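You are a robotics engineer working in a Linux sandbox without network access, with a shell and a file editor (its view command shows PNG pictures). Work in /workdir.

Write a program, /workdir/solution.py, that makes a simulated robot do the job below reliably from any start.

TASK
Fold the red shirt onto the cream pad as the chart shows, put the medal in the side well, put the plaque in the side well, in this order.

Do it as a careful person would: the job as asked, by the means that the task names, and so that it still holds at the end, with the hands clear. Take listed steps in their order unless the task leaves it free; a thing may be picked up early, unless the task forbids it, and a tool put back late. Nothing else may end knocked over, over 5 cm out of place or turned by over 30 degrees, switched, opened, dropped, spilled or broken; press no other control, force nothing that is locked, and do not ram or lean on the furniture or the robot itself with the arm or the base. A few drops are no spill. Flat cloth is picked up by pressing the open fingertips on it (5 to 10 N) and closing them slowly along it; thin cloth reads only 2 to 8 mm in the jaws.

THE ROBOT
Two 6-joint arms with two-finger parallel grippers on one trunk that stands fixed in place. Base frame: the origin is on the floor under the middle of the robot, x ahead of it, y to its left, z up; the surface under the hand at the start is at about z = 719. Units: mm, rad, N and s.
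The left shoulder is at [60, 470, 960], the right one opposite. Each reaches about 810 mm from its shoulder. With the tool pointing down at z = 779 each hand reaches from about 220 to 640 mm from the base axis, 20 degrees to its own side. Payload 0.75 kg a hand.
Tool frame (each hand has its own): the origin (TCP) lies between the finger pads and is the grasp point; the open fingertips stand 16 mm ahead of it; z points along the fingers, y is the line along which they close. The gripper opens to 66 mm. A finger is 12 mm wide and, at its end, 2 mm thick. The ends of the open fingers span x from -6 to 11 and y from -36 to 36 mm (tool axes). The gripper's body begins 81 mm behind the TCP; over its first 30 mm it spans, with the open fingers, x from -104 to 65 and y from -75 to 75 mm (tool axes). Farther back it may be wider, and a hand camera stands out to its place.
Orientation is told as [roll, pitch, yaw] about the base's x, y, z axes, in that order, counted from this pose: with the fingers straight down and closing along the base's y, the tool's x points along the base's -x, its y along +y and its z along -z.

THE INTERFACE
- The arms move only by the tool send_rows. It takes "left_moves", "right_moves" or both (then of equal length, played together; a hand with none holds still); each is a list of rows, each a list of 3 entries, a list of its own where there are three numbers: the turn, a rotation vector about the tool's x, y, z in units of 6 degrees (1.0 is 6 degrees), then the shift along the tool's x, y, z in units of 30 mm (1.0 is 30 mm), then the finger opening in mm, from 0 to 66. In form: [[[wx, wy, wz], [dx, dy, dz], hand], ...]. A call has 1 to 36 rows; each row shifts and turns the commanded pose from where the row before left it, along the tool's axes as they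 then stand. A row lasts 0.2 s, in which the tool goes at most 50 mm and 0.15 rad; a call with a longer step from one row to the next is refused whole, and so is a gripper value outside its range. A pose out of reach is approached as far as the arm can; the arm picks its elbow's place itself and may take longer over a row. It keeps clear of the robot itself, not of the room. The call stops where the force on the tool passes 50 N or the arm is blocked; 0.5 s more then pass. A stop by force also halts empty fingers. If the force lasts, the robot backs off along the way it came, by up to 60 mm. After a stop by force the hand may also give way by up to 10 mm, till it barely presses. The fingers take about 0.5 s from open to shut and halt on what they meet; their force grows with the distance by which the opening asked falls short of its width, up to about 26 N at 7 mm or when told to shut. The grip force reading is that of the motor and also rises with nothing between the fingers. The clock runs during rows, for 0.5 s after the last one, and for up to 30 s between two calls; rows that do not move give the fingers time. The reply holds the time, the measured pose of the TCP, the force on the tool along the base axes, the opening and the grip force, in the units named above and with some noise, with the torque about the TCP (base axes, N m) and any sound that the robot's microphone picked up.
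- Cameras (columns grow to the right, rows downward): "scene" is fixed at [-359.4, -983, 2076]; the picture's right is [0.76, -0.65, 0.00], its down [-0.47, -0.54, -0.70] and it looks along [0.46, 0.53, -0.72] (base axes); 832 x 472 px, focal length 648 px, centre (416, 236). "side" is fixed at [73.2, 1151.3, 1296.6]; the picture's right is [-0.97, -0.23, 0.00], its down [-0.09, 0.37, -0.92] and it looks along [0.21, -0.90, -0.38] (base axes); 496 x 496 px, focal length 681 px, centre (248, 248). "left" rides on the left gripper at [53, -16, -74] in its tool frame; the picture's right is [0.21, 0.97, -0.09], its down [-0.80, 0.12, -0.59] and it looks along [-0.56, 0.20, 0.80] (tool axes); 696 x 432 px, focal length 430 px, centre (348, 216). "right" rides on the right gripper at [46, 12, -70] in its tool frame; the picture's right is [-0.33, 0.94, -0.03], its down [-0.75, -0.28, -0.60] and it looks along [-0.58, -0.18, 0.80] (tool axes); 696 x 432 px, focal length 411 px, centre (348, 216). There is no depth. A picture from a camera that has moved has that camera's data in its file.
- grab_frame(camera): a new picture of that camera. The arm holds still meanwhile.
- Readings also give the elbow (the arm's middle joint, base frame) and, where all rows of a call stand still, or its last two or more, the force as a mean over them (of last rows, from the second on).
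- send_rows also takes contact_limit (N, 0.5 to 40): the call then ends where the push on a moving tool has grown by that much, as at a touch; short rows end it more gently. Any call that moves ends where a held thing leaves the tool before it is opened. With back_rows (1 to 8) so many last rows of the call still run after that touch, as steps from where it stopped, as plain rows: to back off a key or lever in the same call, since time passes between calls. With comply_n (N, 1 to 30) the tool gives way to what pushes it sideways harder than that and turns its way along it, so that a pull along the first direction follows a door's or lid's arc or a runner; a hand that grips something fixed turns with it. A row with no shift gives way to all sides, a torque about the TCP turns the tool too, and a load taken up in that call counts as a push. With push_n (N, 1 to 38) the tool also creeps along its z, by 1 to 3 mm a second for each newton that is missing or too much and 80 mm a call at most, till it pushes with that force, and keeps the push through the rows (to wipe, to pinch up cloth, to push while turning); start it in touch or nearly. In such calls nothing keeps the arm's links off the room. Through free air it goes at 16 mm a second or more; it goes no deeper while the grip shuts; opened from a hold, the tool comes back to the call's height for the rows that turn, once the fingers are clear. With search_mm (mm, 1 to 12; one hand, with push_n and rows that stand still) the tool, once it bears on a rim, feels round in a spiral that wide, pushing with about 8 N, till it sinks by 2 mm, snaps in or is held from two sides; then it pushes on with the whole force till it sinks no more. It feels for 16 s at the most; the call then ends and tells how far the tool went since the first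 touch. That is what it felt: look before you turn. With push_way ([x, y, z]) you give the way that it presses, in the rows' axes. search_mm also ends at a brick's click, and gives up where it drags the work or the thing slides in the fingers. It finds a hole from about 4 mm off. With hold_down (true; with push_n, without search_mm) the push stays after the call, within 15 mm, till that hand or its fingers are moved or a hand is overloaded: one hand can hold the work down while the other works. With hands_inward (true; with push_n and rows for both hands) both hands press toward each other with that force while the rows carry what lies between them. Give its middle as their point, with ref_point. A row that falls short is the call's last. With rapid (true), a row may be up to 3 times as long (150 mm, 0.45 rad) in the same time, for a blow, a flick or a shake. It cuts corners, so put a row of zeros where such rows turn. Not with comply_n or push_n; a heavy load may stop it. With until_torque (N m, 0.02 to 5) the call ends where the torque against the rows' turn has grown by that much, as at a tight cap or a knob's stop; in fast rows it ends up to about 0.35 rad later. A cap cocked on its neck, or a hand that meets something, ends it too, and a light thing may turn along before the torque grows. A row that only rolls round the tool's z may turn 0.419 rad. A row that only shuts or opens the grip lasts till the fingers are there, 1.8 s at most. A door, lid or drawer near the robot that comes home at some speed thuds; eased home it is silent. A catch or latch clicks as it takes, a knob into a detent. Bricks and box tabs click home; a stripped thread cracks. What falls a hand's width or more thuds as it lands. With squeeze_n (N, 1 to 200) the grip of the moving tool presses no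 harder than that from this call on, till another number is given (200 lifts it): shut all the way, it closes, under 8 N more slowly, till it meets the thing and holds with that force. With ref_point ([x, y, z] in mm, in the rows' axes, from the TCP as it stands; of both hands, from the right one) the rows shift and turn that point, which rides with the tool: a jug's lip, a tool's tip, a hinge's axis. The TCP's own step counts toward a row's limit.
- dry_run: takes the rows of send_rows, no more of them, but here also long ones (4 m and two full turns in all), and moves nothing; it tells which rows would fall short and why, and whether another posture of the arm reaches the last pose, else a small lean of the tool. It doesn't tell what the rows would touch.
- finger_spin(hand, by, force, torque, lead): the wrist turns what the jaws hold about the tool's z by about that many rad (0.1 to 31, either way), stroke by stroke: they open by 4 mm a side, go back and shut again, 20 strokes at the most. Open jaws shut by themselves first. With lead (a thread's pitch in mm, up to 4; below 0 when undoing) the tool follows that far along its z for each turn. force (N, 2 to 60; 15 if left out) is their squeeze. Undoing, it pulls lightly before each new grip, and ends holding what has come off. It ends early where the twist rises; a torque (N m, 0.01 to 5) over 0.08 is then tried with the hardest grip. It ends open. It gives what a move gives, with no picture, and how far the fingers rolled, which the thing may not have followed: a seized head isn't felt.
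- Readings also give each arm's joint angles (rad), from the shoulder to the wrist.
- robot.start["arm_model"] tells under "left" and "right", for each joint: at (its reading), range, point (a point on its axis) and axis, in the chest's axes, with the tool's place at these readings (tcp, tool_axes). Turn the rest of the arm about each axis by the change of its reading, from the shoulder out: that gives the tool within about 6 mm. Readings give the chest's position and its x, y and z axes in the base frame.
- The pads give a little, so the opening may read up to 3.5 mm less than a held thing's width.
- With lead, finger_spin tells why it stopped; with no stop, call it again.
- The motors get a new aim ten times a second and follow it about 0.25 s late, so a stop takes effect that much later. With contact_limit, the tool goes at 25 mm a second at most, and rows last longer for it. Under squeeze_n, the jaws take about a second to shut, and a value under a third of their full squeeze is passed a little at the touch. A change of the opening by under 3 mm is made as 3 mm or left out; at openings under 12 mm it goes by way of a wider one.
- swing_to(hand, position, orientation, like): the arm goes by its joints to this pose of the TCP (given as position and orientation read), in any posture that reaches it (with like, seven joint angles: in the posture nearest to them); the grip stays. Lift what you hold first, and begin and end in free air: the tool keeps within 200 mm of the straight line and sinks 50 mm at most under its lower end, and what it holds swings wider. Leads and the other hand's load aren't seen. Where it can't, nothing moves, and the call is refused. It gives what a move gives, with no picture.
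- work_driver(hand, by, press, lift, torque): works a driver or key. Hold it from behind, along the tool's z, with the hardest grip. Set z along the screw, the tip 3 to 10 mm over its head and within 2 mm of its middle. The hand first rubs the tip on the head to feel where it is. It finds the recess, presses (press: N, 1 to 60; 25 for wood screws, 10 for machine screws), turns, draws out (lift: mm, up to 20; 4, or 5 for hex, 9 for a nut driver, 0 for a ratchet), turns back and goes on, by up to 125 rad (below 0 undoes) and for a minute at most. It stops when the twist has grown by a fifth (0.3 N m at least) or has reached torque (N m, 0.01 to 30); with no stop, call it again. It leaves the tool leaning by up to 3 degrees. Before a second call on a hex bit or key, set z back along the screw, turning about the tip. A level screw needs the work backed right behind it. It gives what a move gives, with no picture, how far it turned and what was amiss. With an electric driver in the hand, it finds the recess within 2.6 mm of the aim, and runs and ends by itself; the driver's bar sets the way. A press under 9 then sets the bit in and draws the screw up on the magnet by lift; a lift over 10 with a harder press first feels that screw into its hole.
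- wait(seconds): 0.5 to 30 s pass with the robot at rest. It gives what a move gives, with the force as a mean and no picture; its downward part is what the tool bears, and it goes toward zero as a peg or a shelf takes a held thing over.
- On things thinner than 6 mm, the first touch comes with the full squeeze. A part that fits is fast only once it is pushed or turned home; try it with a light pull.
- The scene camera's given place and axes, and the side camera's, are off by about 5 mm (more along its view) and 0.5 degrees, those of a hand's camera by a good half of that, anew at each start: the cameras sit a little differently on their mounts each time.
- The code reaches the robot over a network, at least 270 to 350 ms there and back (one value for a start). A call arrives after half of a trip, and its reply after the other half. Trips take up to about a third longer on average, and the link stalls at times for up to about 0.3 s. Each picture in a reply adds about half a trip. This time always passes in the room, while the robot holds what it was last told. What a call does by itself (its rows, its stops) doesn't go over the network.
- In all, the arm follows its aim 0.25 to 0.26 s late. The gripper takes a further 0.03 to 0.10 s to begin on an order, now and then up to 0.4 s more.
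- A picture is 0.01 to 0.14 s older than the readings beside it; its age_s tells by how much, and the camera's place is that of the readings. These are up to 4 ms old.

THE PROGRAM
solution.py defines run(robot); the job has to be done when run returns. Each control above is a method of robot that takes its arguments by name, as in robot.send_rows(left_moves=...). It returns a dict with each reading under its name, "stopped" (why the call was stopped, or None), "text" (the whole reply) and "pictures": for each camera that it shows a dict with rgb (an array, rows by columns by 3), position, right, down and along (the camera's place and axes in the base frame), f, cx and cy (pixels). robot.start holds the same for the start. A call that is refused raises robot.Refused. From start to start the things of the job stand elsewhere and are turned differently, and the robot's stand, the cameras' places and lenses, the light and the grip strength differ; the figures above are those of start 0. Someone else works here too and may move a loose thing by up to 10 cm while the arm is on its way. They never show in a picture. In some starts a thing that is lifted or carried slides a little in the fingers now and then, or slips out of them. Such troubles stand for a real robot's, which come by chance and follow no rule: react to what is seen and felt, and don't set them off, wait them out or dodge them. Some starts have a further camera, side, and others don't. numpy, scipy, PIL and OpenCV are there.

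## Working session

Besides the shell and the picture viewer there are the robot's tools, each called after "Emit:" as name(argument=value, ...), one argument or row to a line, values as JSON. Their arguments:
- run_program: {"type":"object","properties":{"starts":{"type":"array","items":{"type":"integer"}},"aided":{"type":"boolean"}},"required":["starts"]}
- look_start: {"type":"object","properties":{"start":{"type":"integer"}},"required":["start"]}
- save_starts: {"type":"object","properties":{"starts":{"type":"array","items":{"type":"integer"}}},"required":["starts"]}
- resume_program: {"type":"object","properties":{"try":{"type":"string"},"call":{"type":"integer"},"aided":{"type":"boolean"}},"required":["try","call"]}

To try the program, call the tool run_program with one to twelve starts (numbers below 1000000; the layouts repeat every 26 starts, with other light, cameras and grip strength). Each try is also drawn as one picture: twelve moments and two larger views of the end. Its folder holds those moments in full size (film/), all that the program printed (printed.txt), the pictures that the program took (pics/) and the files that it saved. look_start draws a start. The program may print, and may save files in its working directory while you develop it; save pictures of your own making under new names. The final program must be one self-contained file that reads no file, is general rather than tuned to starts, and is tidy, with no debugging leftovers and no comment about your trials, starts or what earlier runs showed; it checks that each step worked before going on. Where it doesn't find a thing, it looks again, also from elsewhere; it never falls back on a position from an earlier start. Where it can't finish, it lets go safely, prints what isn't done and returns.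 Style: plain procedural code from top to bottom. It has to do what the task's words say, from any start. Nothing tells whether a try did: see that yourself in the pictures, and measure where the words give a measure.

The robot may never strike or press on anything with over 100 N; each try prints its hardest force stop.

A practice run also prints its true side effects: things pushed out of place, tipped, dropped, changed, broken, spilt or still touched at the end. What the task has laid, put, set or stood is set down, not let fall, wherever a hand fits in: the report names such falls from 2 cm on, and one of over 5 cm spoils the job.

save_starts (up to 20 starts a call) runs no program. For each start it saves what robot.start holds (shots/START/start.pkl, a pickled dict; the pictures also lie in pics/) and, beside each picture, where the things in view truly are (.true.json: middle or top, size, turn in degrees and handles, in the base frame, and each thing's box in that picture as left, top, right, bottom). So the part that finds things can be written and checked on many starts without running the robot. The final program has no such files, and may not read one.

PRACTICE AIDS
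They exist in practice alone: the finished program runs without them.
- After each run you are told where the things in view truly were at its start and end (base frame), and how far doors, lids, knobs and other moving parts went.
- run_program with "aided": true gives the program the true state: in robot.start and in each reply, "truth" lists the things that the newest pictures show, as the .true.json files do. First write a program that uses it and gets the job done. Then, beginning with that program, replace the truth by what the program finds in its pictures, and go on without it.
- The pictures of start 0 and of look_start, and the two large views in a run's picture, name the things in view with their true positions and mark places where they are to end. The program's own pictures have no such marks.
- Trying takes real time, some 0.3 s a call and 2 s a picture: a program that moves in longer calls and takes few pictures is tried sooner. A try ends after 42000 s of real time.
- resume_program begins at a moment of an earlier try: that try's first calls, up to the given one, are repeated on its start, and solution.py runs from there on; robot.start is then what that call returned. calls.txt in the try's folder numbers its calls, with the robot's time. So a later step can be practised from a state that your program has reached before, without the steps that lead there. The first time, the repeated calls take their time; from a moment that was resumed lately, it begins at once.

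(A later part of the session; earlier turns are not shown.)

```bash
cd /workdir && cat src/c_cal.py src/d_see.py
```

```text
def camera_of(shot, error=None):
    """Place and axes of the camera that took a shot, corrected by the calibration."""
    hand = shot['hand']
    error = ARM[hand]['error'] if error is None else error
    point, R = pose_at(hand, shot['q'] + error[:6])
    offset, axes = ARM[hand]['mount']
    return point + R @ (offset + error[9:]), R @ rot(error[6:9]) @ axes


def to_pixels(shot, points, camera=None):
    place, axes = camera or camera_of(shot)
    seen = (points - place) @ axes
    return seen[..., :2] / np.maximum(seen[..., 2:], 1e-3) * shot['f'] + [shot['cx'] - 0.5, shot['cy'] - 0.5]


def to_plane(shot, pixels, z, camera=None):
    place, axes = camera or camera_of(shot)
    rays = np.c_[(pixels - [shot['cx'] - 0.5, shot['cy'] - 0.5]) / shot['f'], np.ones(len(pixels))] @ axes.T
    return place[:2] + rays[:, :2] * (z - place[2]) / np.minimum(rays[:, 2:], -1e-3)


def grid(low, high, step=1.0):
    return np.stack(np.meshgrid(np.arange(low[0], high[0], step), np.arange(low[1], high[1], step), indexing='ij'), -1)


def from_above(shot, image, places, height=0.0):
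    """An image of a shot, laid out over a grid of places at a height over the table."""
    points = np.concatenate([places, np.full(places.shape[:-1] + (1,), WORLD['z'] + height)], -1)
    return cv2.remap(image, np.clip(to_pixels(shot, points), -9, 9999).astype(np.float32), None, cv2.INTER_LINEAR)


def colours(shot):
    """Redness, blueness and brightness of every pixel."""
    balanced = (shot['rgb'] / ARM[shot['hand']]['cast']).astype(np.float32)
    red, green, blue = cv2.split(cv2.GaussianBlur(balanced, (0, 0), 0.9) + 4)
    return np.log(red / green), np.log(blue / green), np.maximum(np.maximum(red, green), blue)


def is_cloth(shot):
    redness, blueness, brightness = colours(shot)
    return (redness > 0.42) & (redness + 0.4 * blueness > 0.36) & (brightness > 16)


def is_wood(shot):
    redness, blueness, brightness = colours(shot)
    return (redness + 0.4 * blueness < 0.3) & (redness - blueness > 0.17) & (brightness > 30)


def is_pale(shot):
    redness, blueness, brightness = colours(shot)
    return (abs(redness - blueness - 0.03) < 0.15) & (redness < 0.2) & (brightness > 62)


def disc(size):
    return cv2.getStructuringElement(cv2.MORPH_ELLIPSE, (size, size))


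def opened(mask, size):
    return cv2.morphologyEx(mask.astype(np.uint8), cv2.MORPH_OPEN, disc(size)) > 0


def grown(mask, size):
    return cv2.dilate(mask.astype(np.uint8), disc(size)) > 0


def blobs(mask, least=1):
    """The connected parts of a mask, the largest first."""
    _, labels, stats, _ = cv2.connectedComponentsWithStats(mask.astype(np.uint8))
    return [labels == k for k in np.argsort(-stats[:, 4]) if k and stats[k, 4] >= least]


# ---------------------------------------------------------------- calibration

FINGER_CORNERS = np.array([[6.0, -33.5, 0.0], [6.0, 33.5, 0.0]])   # of the open fingers, from the fingertip point
ERROR_SIZES = np.r_[np.radians([0.8, 0.8, 0.8, 3, 3, 3, 0.3, 0.3, 0.3]), 3, 3, 3]   # joints, camera turn, camera place
PATCH = 12   # half the side of a patch of wood grain, in grid cells


def study_fingers(hand, shots):
    """Note what the open fingers hide and the colour cast on their grey; return their corners in the picture."""
    pictures = [cv2.GaussianBlur(shot['rgb'], (0, 0), 0.9) for shot in shots]
    brightest = np.max(pictures, axis=(0, 3))
    fingers = opened(brightest < 0.5 * (np.percentile(brightest, 12) + np.percentile(brightest, 50)), 3)
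    grey = np.mean(pictures, axis=0)[~grown(~fingers, 11)].mean(axis=0)
    ARM[hand].update(cast=grey / grey[1], clear=~grown(fingers, 7))
    pixels = np.argwhere(fingers)[:, ::-1]
    expected = to_pixels(shots[0], FINGER_CORNERS, ARM[hand]['mount'])
    corners = []
    for corner, opposite in (expected, expected[::-1]):
        near = pixels[np.linalg.norm(pixels - corner, axis=1) < 60]
        if not len(near):
            raise Trouble(f'the {hand} fingers are not seen')
        corners.append(near[np.argmax(near @ ([0, -1] + 0.5 * unit(opposite - corner)))])
    return np.array(corners, float)


def wood_grain(shot, places):
    """The grain of the table in a shot, seen from above, and where a whole patch of it is in view."""
    step = places[1, 0, 0] - places[0, 0, 0]
    blur = 0.6 * step * shot['f'] / (shot['position'][2] - WORLD['z'])
    grey = cv2.GaussianBlur(cv2.cvtColor(shot['rgb'], cv2.COLOR_RGB2GRAY).astype(np.float32), (0, 0), blur)
    wood = ~grown(opened(~is_wood(shot), 5), 9) & ARM[shot['hand']]['clear']
    beside_box = abs(into(WORLD['pad'], places)[..., 1]) > 225
    wood = ((from_above(shot, wood.astype(np.float32), places) > 0.99) & beside_box).astype(np.float32)
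    grain = np.log(from_above(shot, grey, places) + 8)
    grain -= cv2.GaussianBlur(grain * wood, (0, 0), 3.5) / (cv2.GaussianBlur(wood, (0, 0), 3.5) + 1e-6)
    return np.clip(grain * wood, -0.06, 0.06), cv2.blur(wood, (2 * PATCH, 2 * PATCH)) > 0.93


def match_grain(first, second, search):
    """Grid cells that show the same patches of wood in two shots."""
    (a, whole_a), (b, whole_b) = first, second
    margin = PATCH + search
    a, b = np.pad(a, margin), np.pad(b, margin)
    cells = cv2.goodFeaturesToTrack(a, 60, 1e-4, PATCH, mask=np.pad(whole_a & whole_b, margin).astype(np.uint8), blockSize=15)
    pairs = []
    for column, row in [] if cells is None else cells[:, 0].astype(int):
        likeness = cv2.matchTemplate(b[row - margin:row + margin + 1, column - margin:column + margin + 1],
                                     a[row - PATCH:row + PATCH + 1, column - PATCH:column + PATCH + 1], cv2.TM_CCOEFF_NORMED)
        i, j = np.unravel_index(likeness.argmax(), likeness.shape)
        if likeness[i, j] > 0.45 and min(i, j) > 0 and max(i, j) < 2 * search:
            before, peak, after = np.array([likeness[i - 1:i + 2, j], likeness[i, j - 1:j + 2]]).T
            shift = np.array([i, j]) - search + (after - before) / (4 * peak - 2 * before - 2 * after + 1e-6)
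            pairs.append(np.array([[0, 0], shift]) + [row - margin, column - margin])
    if len(pairs) < 6:
        return None
    pairs = np.array(pairs)
    agree = cv2.estimateAffine2D(pairs[:, 0].copy(), pairs[:, 1].copy(), ransacReprojThreshold=1.5)[1].ravel() > 0
    return pairs[agree] if agree.sum() >= max(6, 0.4 * len(pairs)) else None


def calibrate(shots, corners, step, search):
    """Fit joint offsets, camera mounts and table height so that all shots agree on the grain of the table."""
    places = grid((120, -680), (880, 900), step)
    grains, matches = [wood_grain(shot, places) for shot in shots], {}
    for pair in itertools.combinations(range(len(shots)), 2):
        cells = match_grain(grains[pair[0]], grains[pair[1]], int(search / step))
        if cells is not None:
            matches[pair] = [to_pixels(shots[k], np.c_[spots, np.full(len(spots), WORLD['z'])])
                             for k, spots in zip(pair, cells.swapaxes(0, 1) * step + places[0, 0])]
    if len(matches) < 8:
        raise Trouble('too little grain was found on the table')

    def errors(values):
        return dict(zip(HANDS, values[:24].reshape(2, 12) * ERROR_SIZES))

    def misfit(values, softness):
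        error, z = errors(values), TABLE_Z + 8 * values[24]
        cameras = [camera_of(shot, error[shot['hand']]) for shot in shots]
        gaps = np.concatenate([to_plane(shots[i], a, z, cameras[i]) - to_plane(shots[j], b, z, cameras[j])
                               for (i, j), (a, b) in matches.items()]).ravel()
        parts = [0.7 * gaps / (1 + (gaps / softness) ** 2) ** 0.35, values]
        for hand, shot in zip(HANDS, shots):
            offset, axes = ARM[hand]['mount']
            mount = offset + error[hand][9:], rot(error[hand][6:9]) @ axes
            parts.append((to_pixels(shot, FINGER_CORNERS, mount) - corners[hand]).ravel() / 1.5)
        return np.concatenate(parts)

    values = np.r_[ARM['left']['error'] / ERROR_SIZES, ARM['right']['error'] / ERROR_SIZES, (WORLD['z'] - TABLE_Z) / 8]
    for softness in (search / 8, 1.0):
        values = least_squares(misfit, values, args=(softness,), max_nfev=25, xtol=1e-4).x
    for hand, error in errors(values).items():
        read = inverse(hand, aim(hand)) - ARM[hand]['error'][:6]
        ARM[hand].update(error=error, aim=(*pose_at(hand, read + error[:6]), aim(hand)[2]))
    WORLD['z'] = TABLE_Z + 8 * values[24]


# ---------------------------------------------------------------- finding things

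def rectangle(x0, x1, y0, y1):
    return np.array([[x0, y0], [x1, y0], [x1, y1], [x0, y1]], float)


PAD = rectangle(-119.5, 119.5, -106, 106)   # the box, in the frame of its pad
BOX = rectangle(-130, 130, -202, 117)
WELL_Y, WELL_FLOOR, PAD_TOP, RIM = -153.0, 6.0, 18.0, 32.0
FACES = {'medal': (52, 52), 'plaque': (46, 63)}   # the medal's blue case and the plaque's gold plate
TOP = grid((120, -680), (920, 900), 2)             # the places of a cloth map


def votes(shots, test, places, height=0.0):
    """For each place, how many shots show it passing the test and how many show it failing."""
    yes, no = np.zeros((2,) + places.shape[:2], np.float32)
    for shot in shots:
        passed, clear = test(shot), ARM[shot['hand']]['clear']
        yes += from_above(shot, (passed & clear).astype(np.float32), places, height)
        no += from_above(shot, (~passed & clear).astype(np.float32), places, height)
    return yes, no


def evidence(shots, test, places, height=0.0):
    yes, no = votes(shots, test, places, height)
    return (yes - no) / np.maximum(yes + no, 1)


def best_frame(places, parts, angles):
    """The frame in which polygons cover the most of their maps, and the area covered; parts are (map, polygon)."""
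    step = places[1, 0, 0] - places[0, 0, 0]
    half = int(max(np.linalg.norm(polygon, axis=1).max() for _, polygon in parts) / step) + 2
    around = grid((-half, -half), (half + 1, half + 1)) * step
    best = None, -np.inf
    for angle in angles:
        score = sum(cv2.filter2D(image.astype(np.float32), -1, np.clip(depth(turned(polygon, angle), around) / step + 0.5, 0, 1),
                                 borderType=cv2.BORDER_CONSTANT) for image, polygon in parts) * step ** 2
        if score.max() > best[1]:
            best = np.r_[places.reshape(-1, 2)[score.argmax()], angle], score.max()
    return best


def depth(polygon, points):
    """How far points lie inside a convex polygon whose corners run anticlockwise."""
    sides = np.roll(polygon, -1, axis=0) - polygon
    inward = turned(sides, QUARTER) / np.linalg.norm(sides, axis=1)[:, None]
    return (np.asarray(points)[..., :2] @ inward.T - (polygon * inward).sum(1)).min(-1)


def find_pad(shots):
    """The frame of the cream pad in its black box."""
    places, angles = grid((150, 0), (850, 900), 5), np.arange(-0.7, 0.7, 0.04)
    for _ in range(2):
        pale = evidence(shots, is_pale, places, PAD_TOP)
        black = evidence(shots, lambda shot: ~(is_pale(shot) | is_wood(shot) | is_cloth(shot)), places, PAD_TOP)
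        weight = 1.0 if len(angles) > 20 else 0.0
        frame, area = best_frame(places, [(pale - weight * black, PAD), (weight * black, BOX)], angles)
        places, angles = grid(frame[:2] - 190, frame[:2] + 190), frame[2] + np.arange(-0.04, 0.041, 0.008)
    if area < 0.6 * cv2.contourArea(PAD.astype(np.float32)):
        raise Trouble('the pad is not seen')
    return frame


def find_table(shots):
    """The frame of the table's near right corner."""
    places = grid((0, -850), (900, 900), 3)
    yes, no = votes(shots, lambda shot: is_wood(shot) | is_cloth(shot), places)
    top = np.where(depth(BOX, into(WORLD['pad'], places)) > -12, 0, np.clip(yes - 1.5 * no, -1, 1))

    def edge(along, weights):
        order = np.argsort(-along)
        gain = np.cumsum(weights[order])
        return gain.max(), along[order][gain.argmax()]

    front = (top != 0) & (abs(into(WORLD['pad'], places) - [-150, -280]) < [250, 560]).all(-1)
    _, near, angle = max((*edge(turned(places[front], -angle)[:, 0], top[front]), angle) for angle in np.arange(-0.5, 0.5, 0.005))
    along = turned(places, -angle)
    band = abs(along[..., 0] - near - 200) < 170
    return np.r_[turned([near, edge(along[band][:, 1], top[band])[1]], angle), angle]


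def look(hand, xy, distance, wide=None):
    """A picture of a place, with the other hand out of the way."""
    goals = {hand: viewpoint(hand, xy, distance, wide)}
    if np.linalg.norm(aim(other(hand))[0] - rest(other(hand))[0]) > 30:
        goals[other(hand)] = rest(other(hand))
    swing(goals)
    return photograph(hand)


def fit_box(shots, frame):
    """The pad's frame, refined by the outline of the box against the wood."""
    outline = []
    for shot in shots:
        wood = opened(is_wood(shot), 5)
        black = opened(~(wood | is_pale(shot) | is_cloth(shot)) & ARM[shot['hand']]['clear'], 3)
        pixels = np.argwhere(grown(wood, 3) & grown(black, 3))[:, ::-1]
        outline.append([to_plane(shot, pixels, WORLD['z'] + height) for height in (0, RIM)])
    outline = np.concatenate(outline, axis=1)

    def misfit(guess):
        return depth(BOX, into(guess, outline)).max(0)

    for softness in (8.0, 1.5):
        frame = least_squares(misfit, frame, loss='arctan', f_scale=softness, x_scale=[1, 1, 0.005]).x
    if (abs(misfit(frame)) < 3).sum() < 400:
        raise Trouble('the outline of the box is not seen')
    return frame


def find_block(shot, name, near, radius):
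    """Frame of the medal or the plaque, its x along the longer side, or None if it is not near this place."""
    redness, blueness, brightness = colours(shot)
    feature = np.clip(blueness - redness, -0.5, 0.4) if name == 'medal' else np.log(brightness) - redness - blueness / 2
    feature[~ARM[shot['hand']]['clear'] | grown(is_cloth(shot) & (brightness > 70), 3)] = np.nan
    around = grid((-radius - 45, -radius - 45), (radius + 45, radius + 45))
    best = 0.13, None
    for angle in np.arange(0, QUARTER if name == 'medal' else np.pi, 0.035):
        places = out_of(np.r_[near[:2], angle], around)
        image = from_above(shot, feature, places, 11 if name == 'medal' else 17)
        slopes = [np.nan_to_num(np.clip(np.roll(image, -2, k) - np.roll(image, 2, k), -0.5, 0.5)) for k in (0, 1)]
        free = depth(rectangle(15, 480, 15, 1100), into(WORLD['table'], places)) > 0
        for scale in np.arange(0.9, 1.13, 0.04):
            short, long = np.round(np.array(FACES[name]) * scale / 2).astype(int)
            ends, sides = cv2.blur(slopes[0], (2 * short - 3, 1)), cv2.blur(slopes[1], (1, 2 * long - 3))
            edges = np.array([np.roll(ends, long, 0), -np.roll(ends, -long, 0),
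                              np.roll(sides, short, 1), -np.roll(sides, -short, 1)])
            score = (0.8 * edges.min(0) + 0.2 * edges.mean(0)) * free
            if score.max() > best[0]:
                best = score.max(), np.r_[places.reshape(-1, 2)[score.argmax()], angle]
    STATE['score'] = best[0]  #DEV
    return best[1]


def cloth_map(shots, height):
    """The places of TOP that the shirt covers, and those along its outline that no shot shows."""
    yes, no = votes(shots, is_cloth, TOP, height)
    parts = blobs(opened((yes > 0.8 * no + 0.1) & (into(WORLD['table'], TOP)[..., 0] < 560), 3), 300)
    cloth = ndimage.binary_fill_holes(parts[0]) if parts else np.zeros(yes.shape, bool)
    return cloth, grown(cloth, 5) & ~cloth & (yes + no < 0.5)


def see_cloth(xy, wide=None, height=6.0, distance=450):
    """Map of the shirt, from as many pictures as it takes to see all of its outline."""
    shots, elsewhere = [], [out_of(WORLD['table'], [200, y]) for y in (250, 900, 520)]
    for _ in range(6):
        shots.append(look('left' if xy[1] > 0 else 'right', xy, distance, wide))
        cloth, hidden = cloth_map(shots, height)
        if not cloth.any():
            if not elsewhere:
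                raise Trouble('the shirt is not seen')
            xy = elsewhere.pop()
        elif blobs(hidden, 25):
            gap = TOP[blobs(hidden)[0]]
            xy, wide = gap[np.linalg.norm(gap - TOP[cloth].mean(0), axis=1).argsort()[len(gap) * 3 // 4]], None
        else:
            break
    return cloth


def covered(cloth, points):
    cells = np.round((np.asarray(points) - TOP[0, 0]) / 2).astype(int)
    return cloth[tuple(np.moveaxis(np.clip(cells, 0, np.array(cloth.shape) - 1), -1, 0))]


def outmost(points, direction):
    """The middle of the points that lie farthest in a direction."""
    along = turned(points, -direction)[:, 0]
    return points[along > along.max() - 3].mean(0)


def fit_rectangle(cloth, angle):
    """Frame and size of the folded shirt, its x being the axis nearest to the angle."""
    points = TOP[cloth]

    def sides(turn):
        local, found = turned(points, -turn), []
        for along, across in (local.T, local.T[::-1]):
            lanes = np.round((across - across.min()) / 6).astype(int)
            used = np.unique(lanes)
            found += [ndimage.minimum(along, lanes, used), ndimage.maximum(along, lanes, used)]
        return [np.median(side) for side in found], sum(np.minimum(abs(side - np.median(side)), 15).sum() for side in found)

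    angle = min(angle + np.arange(-0.78, 0.78, 0.01), key=lambda turn: sides(turn)[1])
    x0, x1, y0, y1 = sides(angle)[0]
    return np.r_[turned([(x0 + x1) / 2, (y0 + y1) / 2], angle), angle], np.array([x1 - x0, y1 - y0])


def survey():
    """Photograph the table from both hands, high and low and at many turns of the wrists, and measure it."""
    shots = []
    for left, right, wide in (((430, 430), (380, -430), QUARTER), ((430, 280), (400, -80), QUARTER),
                              ((420, 60), (420, -280), 0)):
        swing({'left': viewpoint('left', left, 520, wide), 'right': viewpoint('right', right, 520, wide)})
        shots += [photograph(hand) for hand in HANDS]
    high = list(shots)
    for left, right in (((400, 60, 150, -1.9), (560, -280, 130, 1.9)), ((600, 120, 130, -1.2), (380, -200, 150, 0.9)),
                        ((540, 40, 130, -0.3), (500, -330, 110, -0.4)), ((440, 170, 150, 1.0), (520, -90, 150, -1.4))):
        swing({hand: at(hand, place[:2], *place[2:], 66.0) for hand, place in zip(HANDS, (left, right))})
        shots += [photograph(hand) for hand in HANDS]
    corners = {hand: study_fingers(hand, shots[k::2]) for k, hand in enumerate(HANDS)}
    for step, search in ((2, 90), (1.5, 15)):
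        WORLD['pad'] = find_pad(high[::2])
        calibrate(shots, corners, step, search)
    WORLD['pad'] = fit_box(high[::2], WORLD['pad'])
    WORLD['table'] = find_table(high)
```

```bash
cd /workdir && cat src/e_blocks.py src/f_cloth.py
```

```text
# ---------------------------------------------------------------- the medal and the plaque

GRIP_HEIGHT = 6.0   # of the fingertips over a block's underside


def table_edge(y):
    """The x of the table's near edge."""
    table = WORLD['table']
    return table[0] - (y - table[1]) * np.tan(table[2])


def box_edge(x):
    """The y of the box's right side."""
    corner = out_of(WORLD['pad'], BOX[0])
    return corner[1] + (x - corner[0]) * np.tan(WORLD['pad'][2])


def seek_block(name):
    """Look for a block where it was last, and then all over the table."""
    places = [WORLD[name][:2]] if name in WORLD else []
    places += list(out_of(WORLD['table'], [[140, 210], [260, 210], [100, 100], [300, 90], [120, 380], [300, 400], [150, 600]]))
    for xy in places:
        frame = find_block(look('left' if xy[1] > -60 else 'right', xy, 430), name, xy, 150)
        if frame is not None:
            WORLD[name] = frame
            return frame
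    raise Trouble(f'the {name} is not seen')


def block_poses(hand, name, frame, goal):
    """Poses to take a block and to set it down level at the goal frame, as upright as both places allow."""
    turns = np.arange(0, 6, QUARTER if name == 'medal' else np.pi)
    for tilt in sorted(np.arange(-0.8, 0.81, 0.05), key=abs):
        options = []
        for turn, end_turn in itertools.product(turns, (QUARTER, -QUARTER) if name == 'medal' else turns):
            poses = [(over(place, GRIP_HEIGHT), tool_axes(place[2] + more, tilt, place[2] + more), 66.0)
                     for place, more in ((frame, turn), (goal, end_turn))]
            if all(feasible(hand, pose) for pose in poses):
                options.append((sum(inverse(hand, pose)[5] ** 2 for pose in poses), poses))
        if options:
            return min(options, key=lambda option: option[0])[1]
    raise Trouble(f'the {name} is out of reach')


def carry_block(hand, name, goal):
    """Try once to take a block and set it down at the goal frame. It is carried low, so that it cannot fall far."""
    grip, _ = block_poses(hand, name, WORLD[name], goal)
    swing({hand: hover(hand, grip, 110), other(hand): rest(other(hand))})
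    frame = find_block(photograph(hand), name, WORLD[name], 25)
    if frame is None or abs(wrap(frame[2] - WORLD[name][2], QUARTER)) > 0.3:
        return
    take, put = block_poses(hand, name, frame, goal)
    take, put = raised(take, WELL_FLOOR * in_well(frame)), raised(put, WELL_FLOOR * in_well(goal), 0.0)
    if np.linalg.norm(rotvec(take[1].T @ grip[1])) > 0.5:
        swing({hand: raised(take, 95)})
    move({hand: raised(take, 55)}, {hand: raised(take, 35)})
    trim([hand])
    held = 66.0
    try:
        move({hand: take}, step=20)
        move({hand: raised(take, 0, 0.0)}, squeeze_n=20)
        held = width(hand)
        if held > 40:
            ends = [inverse(hand, pose) for pose in (take, put)]
            shares = np.linspace(0, 1, 4 + int(max(np.linalg.norm(put[0] - take[0]) / 25, abs(ends[1] - ends[0]).max() / 0.2)))
            points = [take[0] + (put[0] - take[0]) * share for share in shares]
            lifts = np.interp(depth(BOX, into(WORLD['pad'], points)), [-125, -75], [14, RIM + 10])
            move(*[{hand: (over(point, GRIP_HEIGHT + lift), pose_at(hand, ends[0] + (ends[1] - ends[0]) * share)[1], 0.0)}
                   for point, lift, share in zip(points, lifts, shares)])
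            trim([hand])
            move({hand: raised(put, -3)}, step=12)
    except Trouble as trouble:
        print(f'Carrying the {name}: {trouble}')
    WORLD[name] = np.r_[true_pose(hand)[0][:2], goal[2]]
    move({hand: raised(aim(hand), 0, min(held + 8, 66.0) if in_well(WORLD[name]) else 66.0)}, squeeze_n=200)
    move({hand: raised(aim(hand), 100)})


def park_blocks():
    """Set the medal and the plaque at the end of the table, to make room for the shirt."""
    table = WORLD['table']
    first = max(55, (270 - out_of(table, [0, 52])[0]) / np.cos(table[2]))
    for k, name in enumerate(FACES):
        goal = np.r_[out_of(table, [first + 105 * k, 52]), table[2] + QUARTER * (name == 'medal')]
        for _ in range(4):
            if into(table, seek_block(name))[1] < 85:
                break
            carry_block('right', name, goal)


def in_well(xy):
    return bool(np.all(abs(into(WORLD['pad'], xy) - [0, WELL_Y]) < [100, 20]))


def see_box():
    """Measure anew where the box stands."""
    shots = [look('left', out_of(WORLD['pad'], [0, y]), 480, WORLD['pad'][2]) for y in (-130, 30)]
    WORLD['pad'] = fit_box(shots, WORLD['pad'])


def put_in_well(name, along):
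    """Bring a block into the left hand's reach, and then into the well."""
    for _ in range(8):
        frame = seek_block(name)
        if in_well(frame):
            return
        if reach('left', frame) > 650:
            goal = np.array([max(table_edge(0) + 65, 300), 0, 0])
            carry_block('right', name, goal)
        else:
            see_box()
            carry_block('left', name, np.r_[out_of(WORLD['pad'], [along, WELL_Y]), WORLD['pad'][2]])
    raise Trouble(f'the {name} could not be put in the well')


# ---------------------------------------------------------------- handling cloth

def edge_grip(hand, cloth, inside, yaw, bite=26.0, clearance=12.0, slack=0.8, lean=0.15):
    """Open grip through a place on the cloth, with one finger on it and the other beyond the nearer edge."""
    yaw = yaw_of(level(hand, inside, yaw, 0, slack, lean))
    steps = np.arange(50)
    distance, outward = min((np.argmin(covered(cloth, inside + turned(np.c_[steps, 0 * steps], way)) & (steps < 49)), way)
                            for way in (yaw - QUARTER, yaw + QUARTER))
    return level(hand, inside + turned([distance + (clearance - bite) / 2, 0], outward), yaw, bite + clearance, 0.2, lean)


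def cloth_shift(hand, cloth, xy):
    """How far the cloth round a place lies off its map, as seen from close by; None if it looks different."""
    around = grid(xy - 70, xy + 71, 2)
    seen = evidence([photograph(hand)], is_cloth, around, 5.0)
    expected = 2 * covered(cloth, grid(xy - 100, xy + 101, 2)).astype(np.float32) - 1
    shifts = grid((-30, -30), (31, 31), 2)
    likeness = cv2.matchTemplate(expected, seen, cv2.TM_CCORR) / max(abs(seen).sum(), 1)
    likeness -= 0.002 * np.linalg.norm(shifts, axis=-1)
    say('shift', hand, -shifts.reshape(-1, 2)[likeness.argmax()], 'likeness %.2f seen %.2f' % (likeness.max(), abs(seen).mean()))  #DEV
    return -shifts.reshape(-1, 2)[likeness.argmax()] if likeness.max() > 0.55 else None


def touch_down(poses, press):
    """Lower the fingertips till they bear on what lies under them, and return poses that press that much deeper."""
    move({hand: raised(pose, 75) for hand, pose in poses.items()}, {hand: raised(pose, 28) for hand, pose in poses.items()})
    trim(poses)
    move({hand: raised(pose, 8) for hand, pose in poses.items()},
         {hand: raised(pose, 8 * abs(pose[1][2, 0]) - 3) for hand, pose in poses.items()})
    for _ in range(4):
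        free = {hand: raised(aim(hand), -5) for hand in poses if true_pose(hand)[0][2] - aim(hand)[0][2] < 2.5}
        if not free:
            break
        move(free)
    return {hand: raised(pose, true_pose(hand)[0][2] - pose[0][2] - press) for hand, pose in poses.items()}


def pinch(grips, cloth=None):
    """Pinch the cloth with each of these hands; given its map, the grips are first checked from close by."""
    swing({hand: hover(hand, grip, 115) for hand, grip in grips.items()})
    if cloth is not None:
        for hand, (point, R, opening) in grips.items():
            shift = cloth_shift(hand, cloth, point[:2])
            if shift is None:
                raise Moved('the shirt has moved')
            grips[hand] = point + [*shift, 0], R, opening
    for press in (6.5, 8.0, 9.0):
        pressed = touch_down(grips, press)
        follow({hand: [pose, pose, raised(pose, 0, 0.0)] for hand, pose in pressed.items()})
        grips = {hand: raised(grip, 0, min(grip[2] + 10, 66.0)) for hand, grip in grips.items() if width(hand) < 0.6}
        if not grips:
            return
        move({hand: raised(grip, 45) for hand, grip in grips.items()})
    raise Trouble('the shirt could not be pinched')


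def check_hold(hands):
    if min(width(hand) for hand in hands) < 0.4:
        raise Trouble('the shirt slipped out of the fingers')


def let_go(hands, opening=34.0):
    move(*[{hand: raised(aim(hand), height, opening) for hand in hands} for height in (0, 0, 12, 90)])


# ---------------------------------------------------------------- spreading and folding

SPAN = 445.0        # between the grips on the two sleeve tips
OTHER_SLEEVE = (60, -155)   # roughly where the second sleeve comes to lie, from where the first one was taken


def shove(hand, start, end, yaw, turn, height):
    """Press the open fingertips on a wad of cloth and slide it along."""
    pose = at(hand, start, height, yaw, 66.0, 0.0)
    swing({hand: raised(pose, 100), other(hand): rest(other(hand))})
    height = touch_down({hand: pose}, 4.0)[hand][0][2] - WORLD['z']
    move(*[{hand: at(hand, start + (end - start) * t, height, yaw + turn * t, 66.0, 0.0)} for t in np.linspace(0, 1, 5)], step=25)
    move({hand: raised(aim(hand), 100)})


def sleeve_of_heap(cloth):
    """Frame at the tip of the sleeve that sticks out of the heap to the left, its y pointing away from the heap."""
    points = TOP[cloth]
    middle = points.mean(0)
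    leftward = points[abs(wrap(heading((points - middle).T) - 1.92)) < 1.05]
    tip = outmost(points, heading(leftward[np.linalg.norm(leftward - middle, axis=1).argmax()] - middle))
    return np.r_[tip, heading(tip - middle) - QUARTER], middle


def take_sleeves():
    """Draw the heap out by the sleeve that sticks out to the left, and take the other sleeve."""
    cloth = see_cloth(out_of(WORLD['table'], [170, 470]))
    heap, middle = sleeve_of_heap(cloth)
    say('heap', middle, heap * [1, 1, 57.3], into(heap, truth_corners()).round().tolist())  #DEV

    def stretch(shift):
        return max(reach('left', heap[:2] + shift), reach('right', out_of(heap, [65, -10]) + shift))

    shift = min(turned([[0, y] for y in range(-300, 301, 10)], WORLD['table'][2]), key=stretch)
    if stretch(0) > max(610, stretch(shift) + 25):
        shove('left' if middle[1] + shift[1] / 2 > -20 else 'right', middle, middle + shift, heap[2], 0.2 - heap[2], 14.0)
        cloth = see_cloth(middle + shift)
        heap, middle = sleeve_of_heap(cloth)
        say('heap', middle, heap * [1, 1, 57.3], into(heap, truth_corners()).round().tolist())  #DEV
    cuff = np.r_[heap[:2], heap[2] + 0.53]
    near = into(cuff, TOP[cloth])
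    inside = out_of(cuff, [-14, near[np.linalg.norm(near, axis=1) < 35, 1].max() - 8])
    swing({'right': rest('right')})
    pinch({'left': edge_grip('left', cloth, inside, cuff[2] - QUARTER, 22.0, 10.0, 0.2, 0.0)}, cloth)
    yaw = yaw_of(aim('left'))
    move(*[{'left': at('left', out_of(heap, [0, y]), height, yaw, 0.0, 0.15)} for y, height in ((25, 170), (95, 260), (135, 290))])
    check_hold(['left'])
    tip = out_of(heap, OTHER_SLEEVE)
    for distance in (330, 240):
        swing({'right': viewpoint('right', tip, distance)})
        cloth = cloth_map([photograph('right')], 4.0)[0]
        points = TOP[cloth & (np.linalg.norm(TOP - tip, axis=-1) < 80)]
        if len(points) < 100:
            raise Trouble('the second sleeve is not seen')
        tip = outmost(points, heap[2] - 0.7)
        say('B', into(heap, tip), into(heap, truth_corners()).round().tolist())  #DEV
    pinch({'right': edge_grip('right', cloth, tip + turned([-16, 16], heap[2]), heap[2] + QUARTER)})


def lay_by_sleeves():
    """Shake the shirt out and lay it down, hem first, with its left side in reach of both hands."""
    hem_y = min(190, box_edge(600) - 50)
    hem = np.array([60 + np.sqrt(650 ** 2 - (470 - hem_y) ** 2), hem_y])
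    end = np.array([max(278, table_edge(100) + 30), min(hem_y - 58, 110)])
    end[1] = min(end[1], np.sqrt(635 ** 2 - (end[0] - 60) ** 2) - 470)
    while np.linalg.norm(hem - end) < 325 and heading(hem - end) < 0.45:
        end[1] -= 5
    frame = np.r_[end, max(heading(hem - end) + 0.25, 0.45)]
    short = max(0, 329 - np.linalg.norm(hem - end))
    say('lay1', hem, frame, short)  #DEV

    def both(x, height):
        return {hand: at(hand, out_of(frame, [x, y]), height, frame[2] - SIDE[hand] * QUARTER, 0.0, 0.3)
                for hand, y in zip(HANDS, (0, -SPAN))}

    move({'left': at('left', out_of(frame, [150, 50]), 330, frame[2] / 2 - QUARTER, 0.0, 0.3),
          'right': at('right', out_of(frame, [50, -270]), 280, frame[2] / 2 + QUARTER, 0.0, 0.3)}, both(150, 400))
    check_hold(HANDS)
    move(both(300 - short, 370), both(270 - short, 290), both(50 - short / 4, 40), both(0, 15))
    check_hold(HANDS)
    let_go(HANDS)
    return frame


def open_collar(laid):
    """The collar comes down flapped over the back: hold the back down and wipe the collar off it."""
    cloth = see_cloth(out_of(laid, [130, -200]), laid[2] + QUARTER, distance=520)
    points = TOP[cloth]
    along = into(laid, points)[:, 0]
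    if (along < 70).sum() < 100 or (along > 150).sum() < 2000:
        raise Trouble('the shirt does not lie spread')
    left, right = (outmost(points, laid[2] + turn) for turn in (2.0, -2.0))
    angle = heading(left - right) - QUARTER
    laid = np.r_[(left + right) / 2 + turned([0, 227], angle), angle]
    say('spread', laid, np.linalg.norm(left - right), into(laid, truth_corners()).round().tolist())  #DEV
    if V('open') == 'pluck':
        grip = level('right', out_of(laid, [112, -172]), angle + 0.1, 58.0, 0.4)
        swing({'left': rest('left'), 'right': raised(grip, 100)})
        pose = touch_down({'right': grip}, -3.0)['right']
        move({'right': raised(pose, 3)}, {'right': pose}, {'right': raised(pose, 0, 0.0)})
        move(*[{'right': at('right', out_of(laid, [x, -172]), height, yaw_of(grip))} for x, height in ((90, 55), (25, 75), (-35, 50), (-70, 12))])
        let_go(['right'])
        return laid
    hold = at('left', out_of(laid, [275, -135]), 0, 0.6, 0.0, 0.52)
    stroke = [level('right', out_of(laid, [x, -142]), angle + 0.37, 66.0, 0.4, 0.45) for x in np.linspace(V('from'), -100, 5)]
    swing({'left': raised(hold, 100), 'right': raised(stroke[0], 100)})
    pressed = touch_down({'left': hold, 'right': stroke[0]}, V('press'))
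    move({'left': raised(pressed['left'], -11)})
    move(*[{'right': raised(pose, pressed['right'][0][2] - pose[0][2])} for pose in stroke[:3]], step=22)
    photograph('right')  #DEV
    move(*[{'right': raised(pose, pressed['right'][0][2] - pose[0][2])} for pose in stroke[3:]], step=22)
    photograph('right')  #DEV
    move({hand: raised(aim(hand), 100) for hand in HANDS})
    return laid


def fold_near_sleeve(laid):
    """Fold the left sleeve onto the back."""
    cloth = see_cloth(out_of(laid, [110, -200]), laid[2] + QUARTER, distance=520)
    points = TOP[cloth]
    sleeve, corner = outmost(points, laid[2] + 1.8), outmost(points, laid[2] + 0.8)
    pivot = outmost(points[abs(np.linalg.norm(points - sleeve, axis=1) - 179) < 3], laid[2] + np.pi)
    say('sleeve', into(laid, [sleeve, pivot, corner]).round().tolist(), into(laid, truth_corners()).round().tolist())  #DEV
    if into(laid, pivot)[0] > -30:
        raise Trouble('the collar is not open')
    fold = np.r_[pivot, heading(corner - pivot) + 0.02]
    x, flap = into(fold, sleeve)
    swing({'left': rest('left')})
    pinch({'right': edge_grip('right', cloth, sleeve + turned([6, -18], laid[2]), laid[2] - 0.3)}, cloth)
    yaw = yaw_of(aim('right'))
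    move(*[{'right': at('right', out_of(fold, [x, -share * flap]), height, yaw, opening)}
           for share, height, opening in ((-0.65, 55, 0), (-0.26, 72, 0), (0.13, 68, 0), (0.48, 55, 0), (0.74, 30, 0), (0.8, 18, 0),
                                          (0.8, 18, 20), (0.87, 18, 20), (1.03, 21, 20), (1.03, 90, 20))])
    return laid


def plan_strip():
    """Frame for the near fold, at its hem end: on the table, clear of the other things, and in reach."""
    table, options = WORLD['table'], []
    for x, y, turn in itertools.product(np.arange(0, 150, 8), np.arange(450, 760, 12), np.arange(-0.4, 0.31, 0.05)):
        frame = np.r_[out_of(table, [x, y]), table[2] + turn]
        hem, shoulder_fold, far_hem, far_sleeve, collar = out_of(frame, [[0, 0], [0, -400], [230, 0], [315, -325], [90, -425]])
        faults = [20 - into(table, hem)[0], 20 - into(table, shoulder_fold)[0], 270 - hem[0], 290 - shoulder_fold[0],
                  hem[1] + 55 - box_edge(hem[0]), far_hem[1] + 55 - box_edge(far_hem[0]), 135 - into(table, collar)[1],
                  (reach('left', far_hem) - 610) / 2, (reach('right', far_sleeve) - 610) / 2]
        options.append((np.sum(np.maximum(faults, 0) ** 2) + (30 * frame[2]) ** 2 + ((hem[1] - 130) / 20) ** 2, frame))
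    return min(options, key=lambda option: option[0])[1]


def lay_and_fold_near_side(laid):
    """Lift the shirt by its left shoulder and hem corner, lay it down across the table and fold that corner in."""
    cloth = see_cloth(out_of(laid, [120, -240]), laid[2], distance=520)
    points = TOP[cloth]
    top, corner = outmost(points, laid[2] + 2.22), outmost(points, laid[2] + 0.9)
    say('P,C', into(laid, [top, corner]).round().tolist(), into(laid, truth_corners()).round().tolist())  #DEV
    pinch({'left': edge_grip('left', cloth, corner + turned([-18, -14], laid[2]), laid[2]),
           'right': edge_grip('right', cloth, top + turned([14, -14], laid[2]), laid[2])}, cloth)
    frame = plan_strip()
    say('strip', frame, into(WORLD['table'], frame))  #DEV
    turn = frame[2] + QUARTER - laid[2]
    yaws = {hand: laid[2] + wrap(yaw_of(aim(hand)) - laid[2]) for hand in HANDS}
    span = np.clip(np.linalg.norm(aim('left')[0] - aim('right')[0]), 350, 378) - 3
    say('span', np.linalg.norm(aim('left')[0] - aim('right')[0]))  #DEV

    def both(left, right, share=1.0, opening=0.0):
        return {hand: at(hand, out_of(frame, place[:2]), place[2], yaws[hand] + turn * share, opening, 0.3)
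                for hand, place in zip(HANDS, (left, right))}

    def side(left_x, left_height, right_x=20, right_height=10, opening=0.0):
        return both((left_x, -16, left_height), (right_x, -16 - span, right_height), 1.0, opening)

    start = [into(frame, aim(hand)[0][:2] + turned([0, -50], laid[2])) for hand in HANDS]
    move(both((*start[0], 150), (*start[1], 90), 0), side(220, 402, 220, 340))
    check_hold(HANDS)
    STATE['robot'].grab_frame(camera='scene')  #DEV
    trim(HANDS)
    move(side(360, 397, 360, 335), side(320, 357, 320, 295), side(45, 110, 65, 55), side(-20, 52, 20, 14))
    check_hold(HANDS)
    move(side(-4, 42), side(22, 40), side(44, 30), side(58, 17), side(62, 11),
         side(62, 11, opening=20.0), side(64, 18, 20, 14, 24.0), side(66, 35, 20, 35, 24.0), side(66, 90, 20, 90, 24.0))
    return frame


def straight_side(points, angle):
    """Direction of the straight side that faces against the angle."""
    def roughness(turn):
        local = turned(points, -turn)
        lanes = np.round((local[:, 1] - local[:, 1].min()) / 6).astype(int)
        side = ndimage.minimum(local[:, 0], lanes, np.unique(lanes))
        return np.minimum(abs(side - np.median(side)), 15).sum(), np.median(side), turn

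    return min(roughness(turn) for turn in angle + np.arange(-0.5, 0.5, 0.01))[1:]


def fold_far_side(frame):
    cloth = see_cloth(out_of(frame, [150, -220]), frame[2] + QUARTER, distance=500)
    points = TOP[cloth]
    near, angle = straight_side(points, frame[2])
    corner = outmost(points[into(frame, points)[:, 1] > -150], angle + 0.8)
    frame = np.r_[turned([near, turned(corner, -angle)[1]], angle), angle]
    sleeve = outmost(points[reach('right', points) < 710], angle - 0.15)
    local = into(frame, points)
    collar = np.percentile(local[local[:, 1] < local[:, 1].min() + 20, 0], [3, 97]).mean()
    fold = 168
    say('far', frame, 'collar', collar, 'D,B', into(frame, [corner, sleeve]).round().tolist(), into(frame, truth_corners()).round().tolist())  #DEV
    grips = {'left': edge_grip('left', cloth, corner + turned([-14, -18], angle), angle - QUARTER),
             'right': edge_grip('right', cloth, sleeve + turned([-20, 5], angle), angle + 0.9)}
    pinch(grips, cloth)
    flaps = dict(zip(HANDS, into(frame, [corner, sleeve])[:, 0] - fold))
    starts = {hand: (into(frame, aim(hand)[0])[1], yaw_of(aim(hand))) for hand in HANDS}

    def side(left_share, left_height, right_share, right_height, opening=0.0):
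        return {hand: at(hand, out_of(frame, [fold - share * flaps[hand], starts[hand][0]]), height, starts[hand][1], opening, 0.3)
                for hand, share, height in (('left', left_share, left_height), ('right', right_share, right_height))}

    move(side(-0.58, 25, -0.65, 55), side(-0.25, 34, -0.26, 72))
    check_hold(HANDS)
    move(side(0.15, 32, 0.13, 68), side(0.45, 25, 0.48, 55), side(0.64, 16, 0.74, 30), side(0.67, 11, 0.79, 18),
         side(0.67, 11, 0.79, 18, 20.0), side(0.7, 18, 0.87, 18, 20.0), side(0.75, 35, 1.03, 21, 20.0),
         side(0.75, 90, 1.03, 90, 20.0))
    return np.r_[out_of(frame, [fold / 2, -210]), angle + QUARTER]
```

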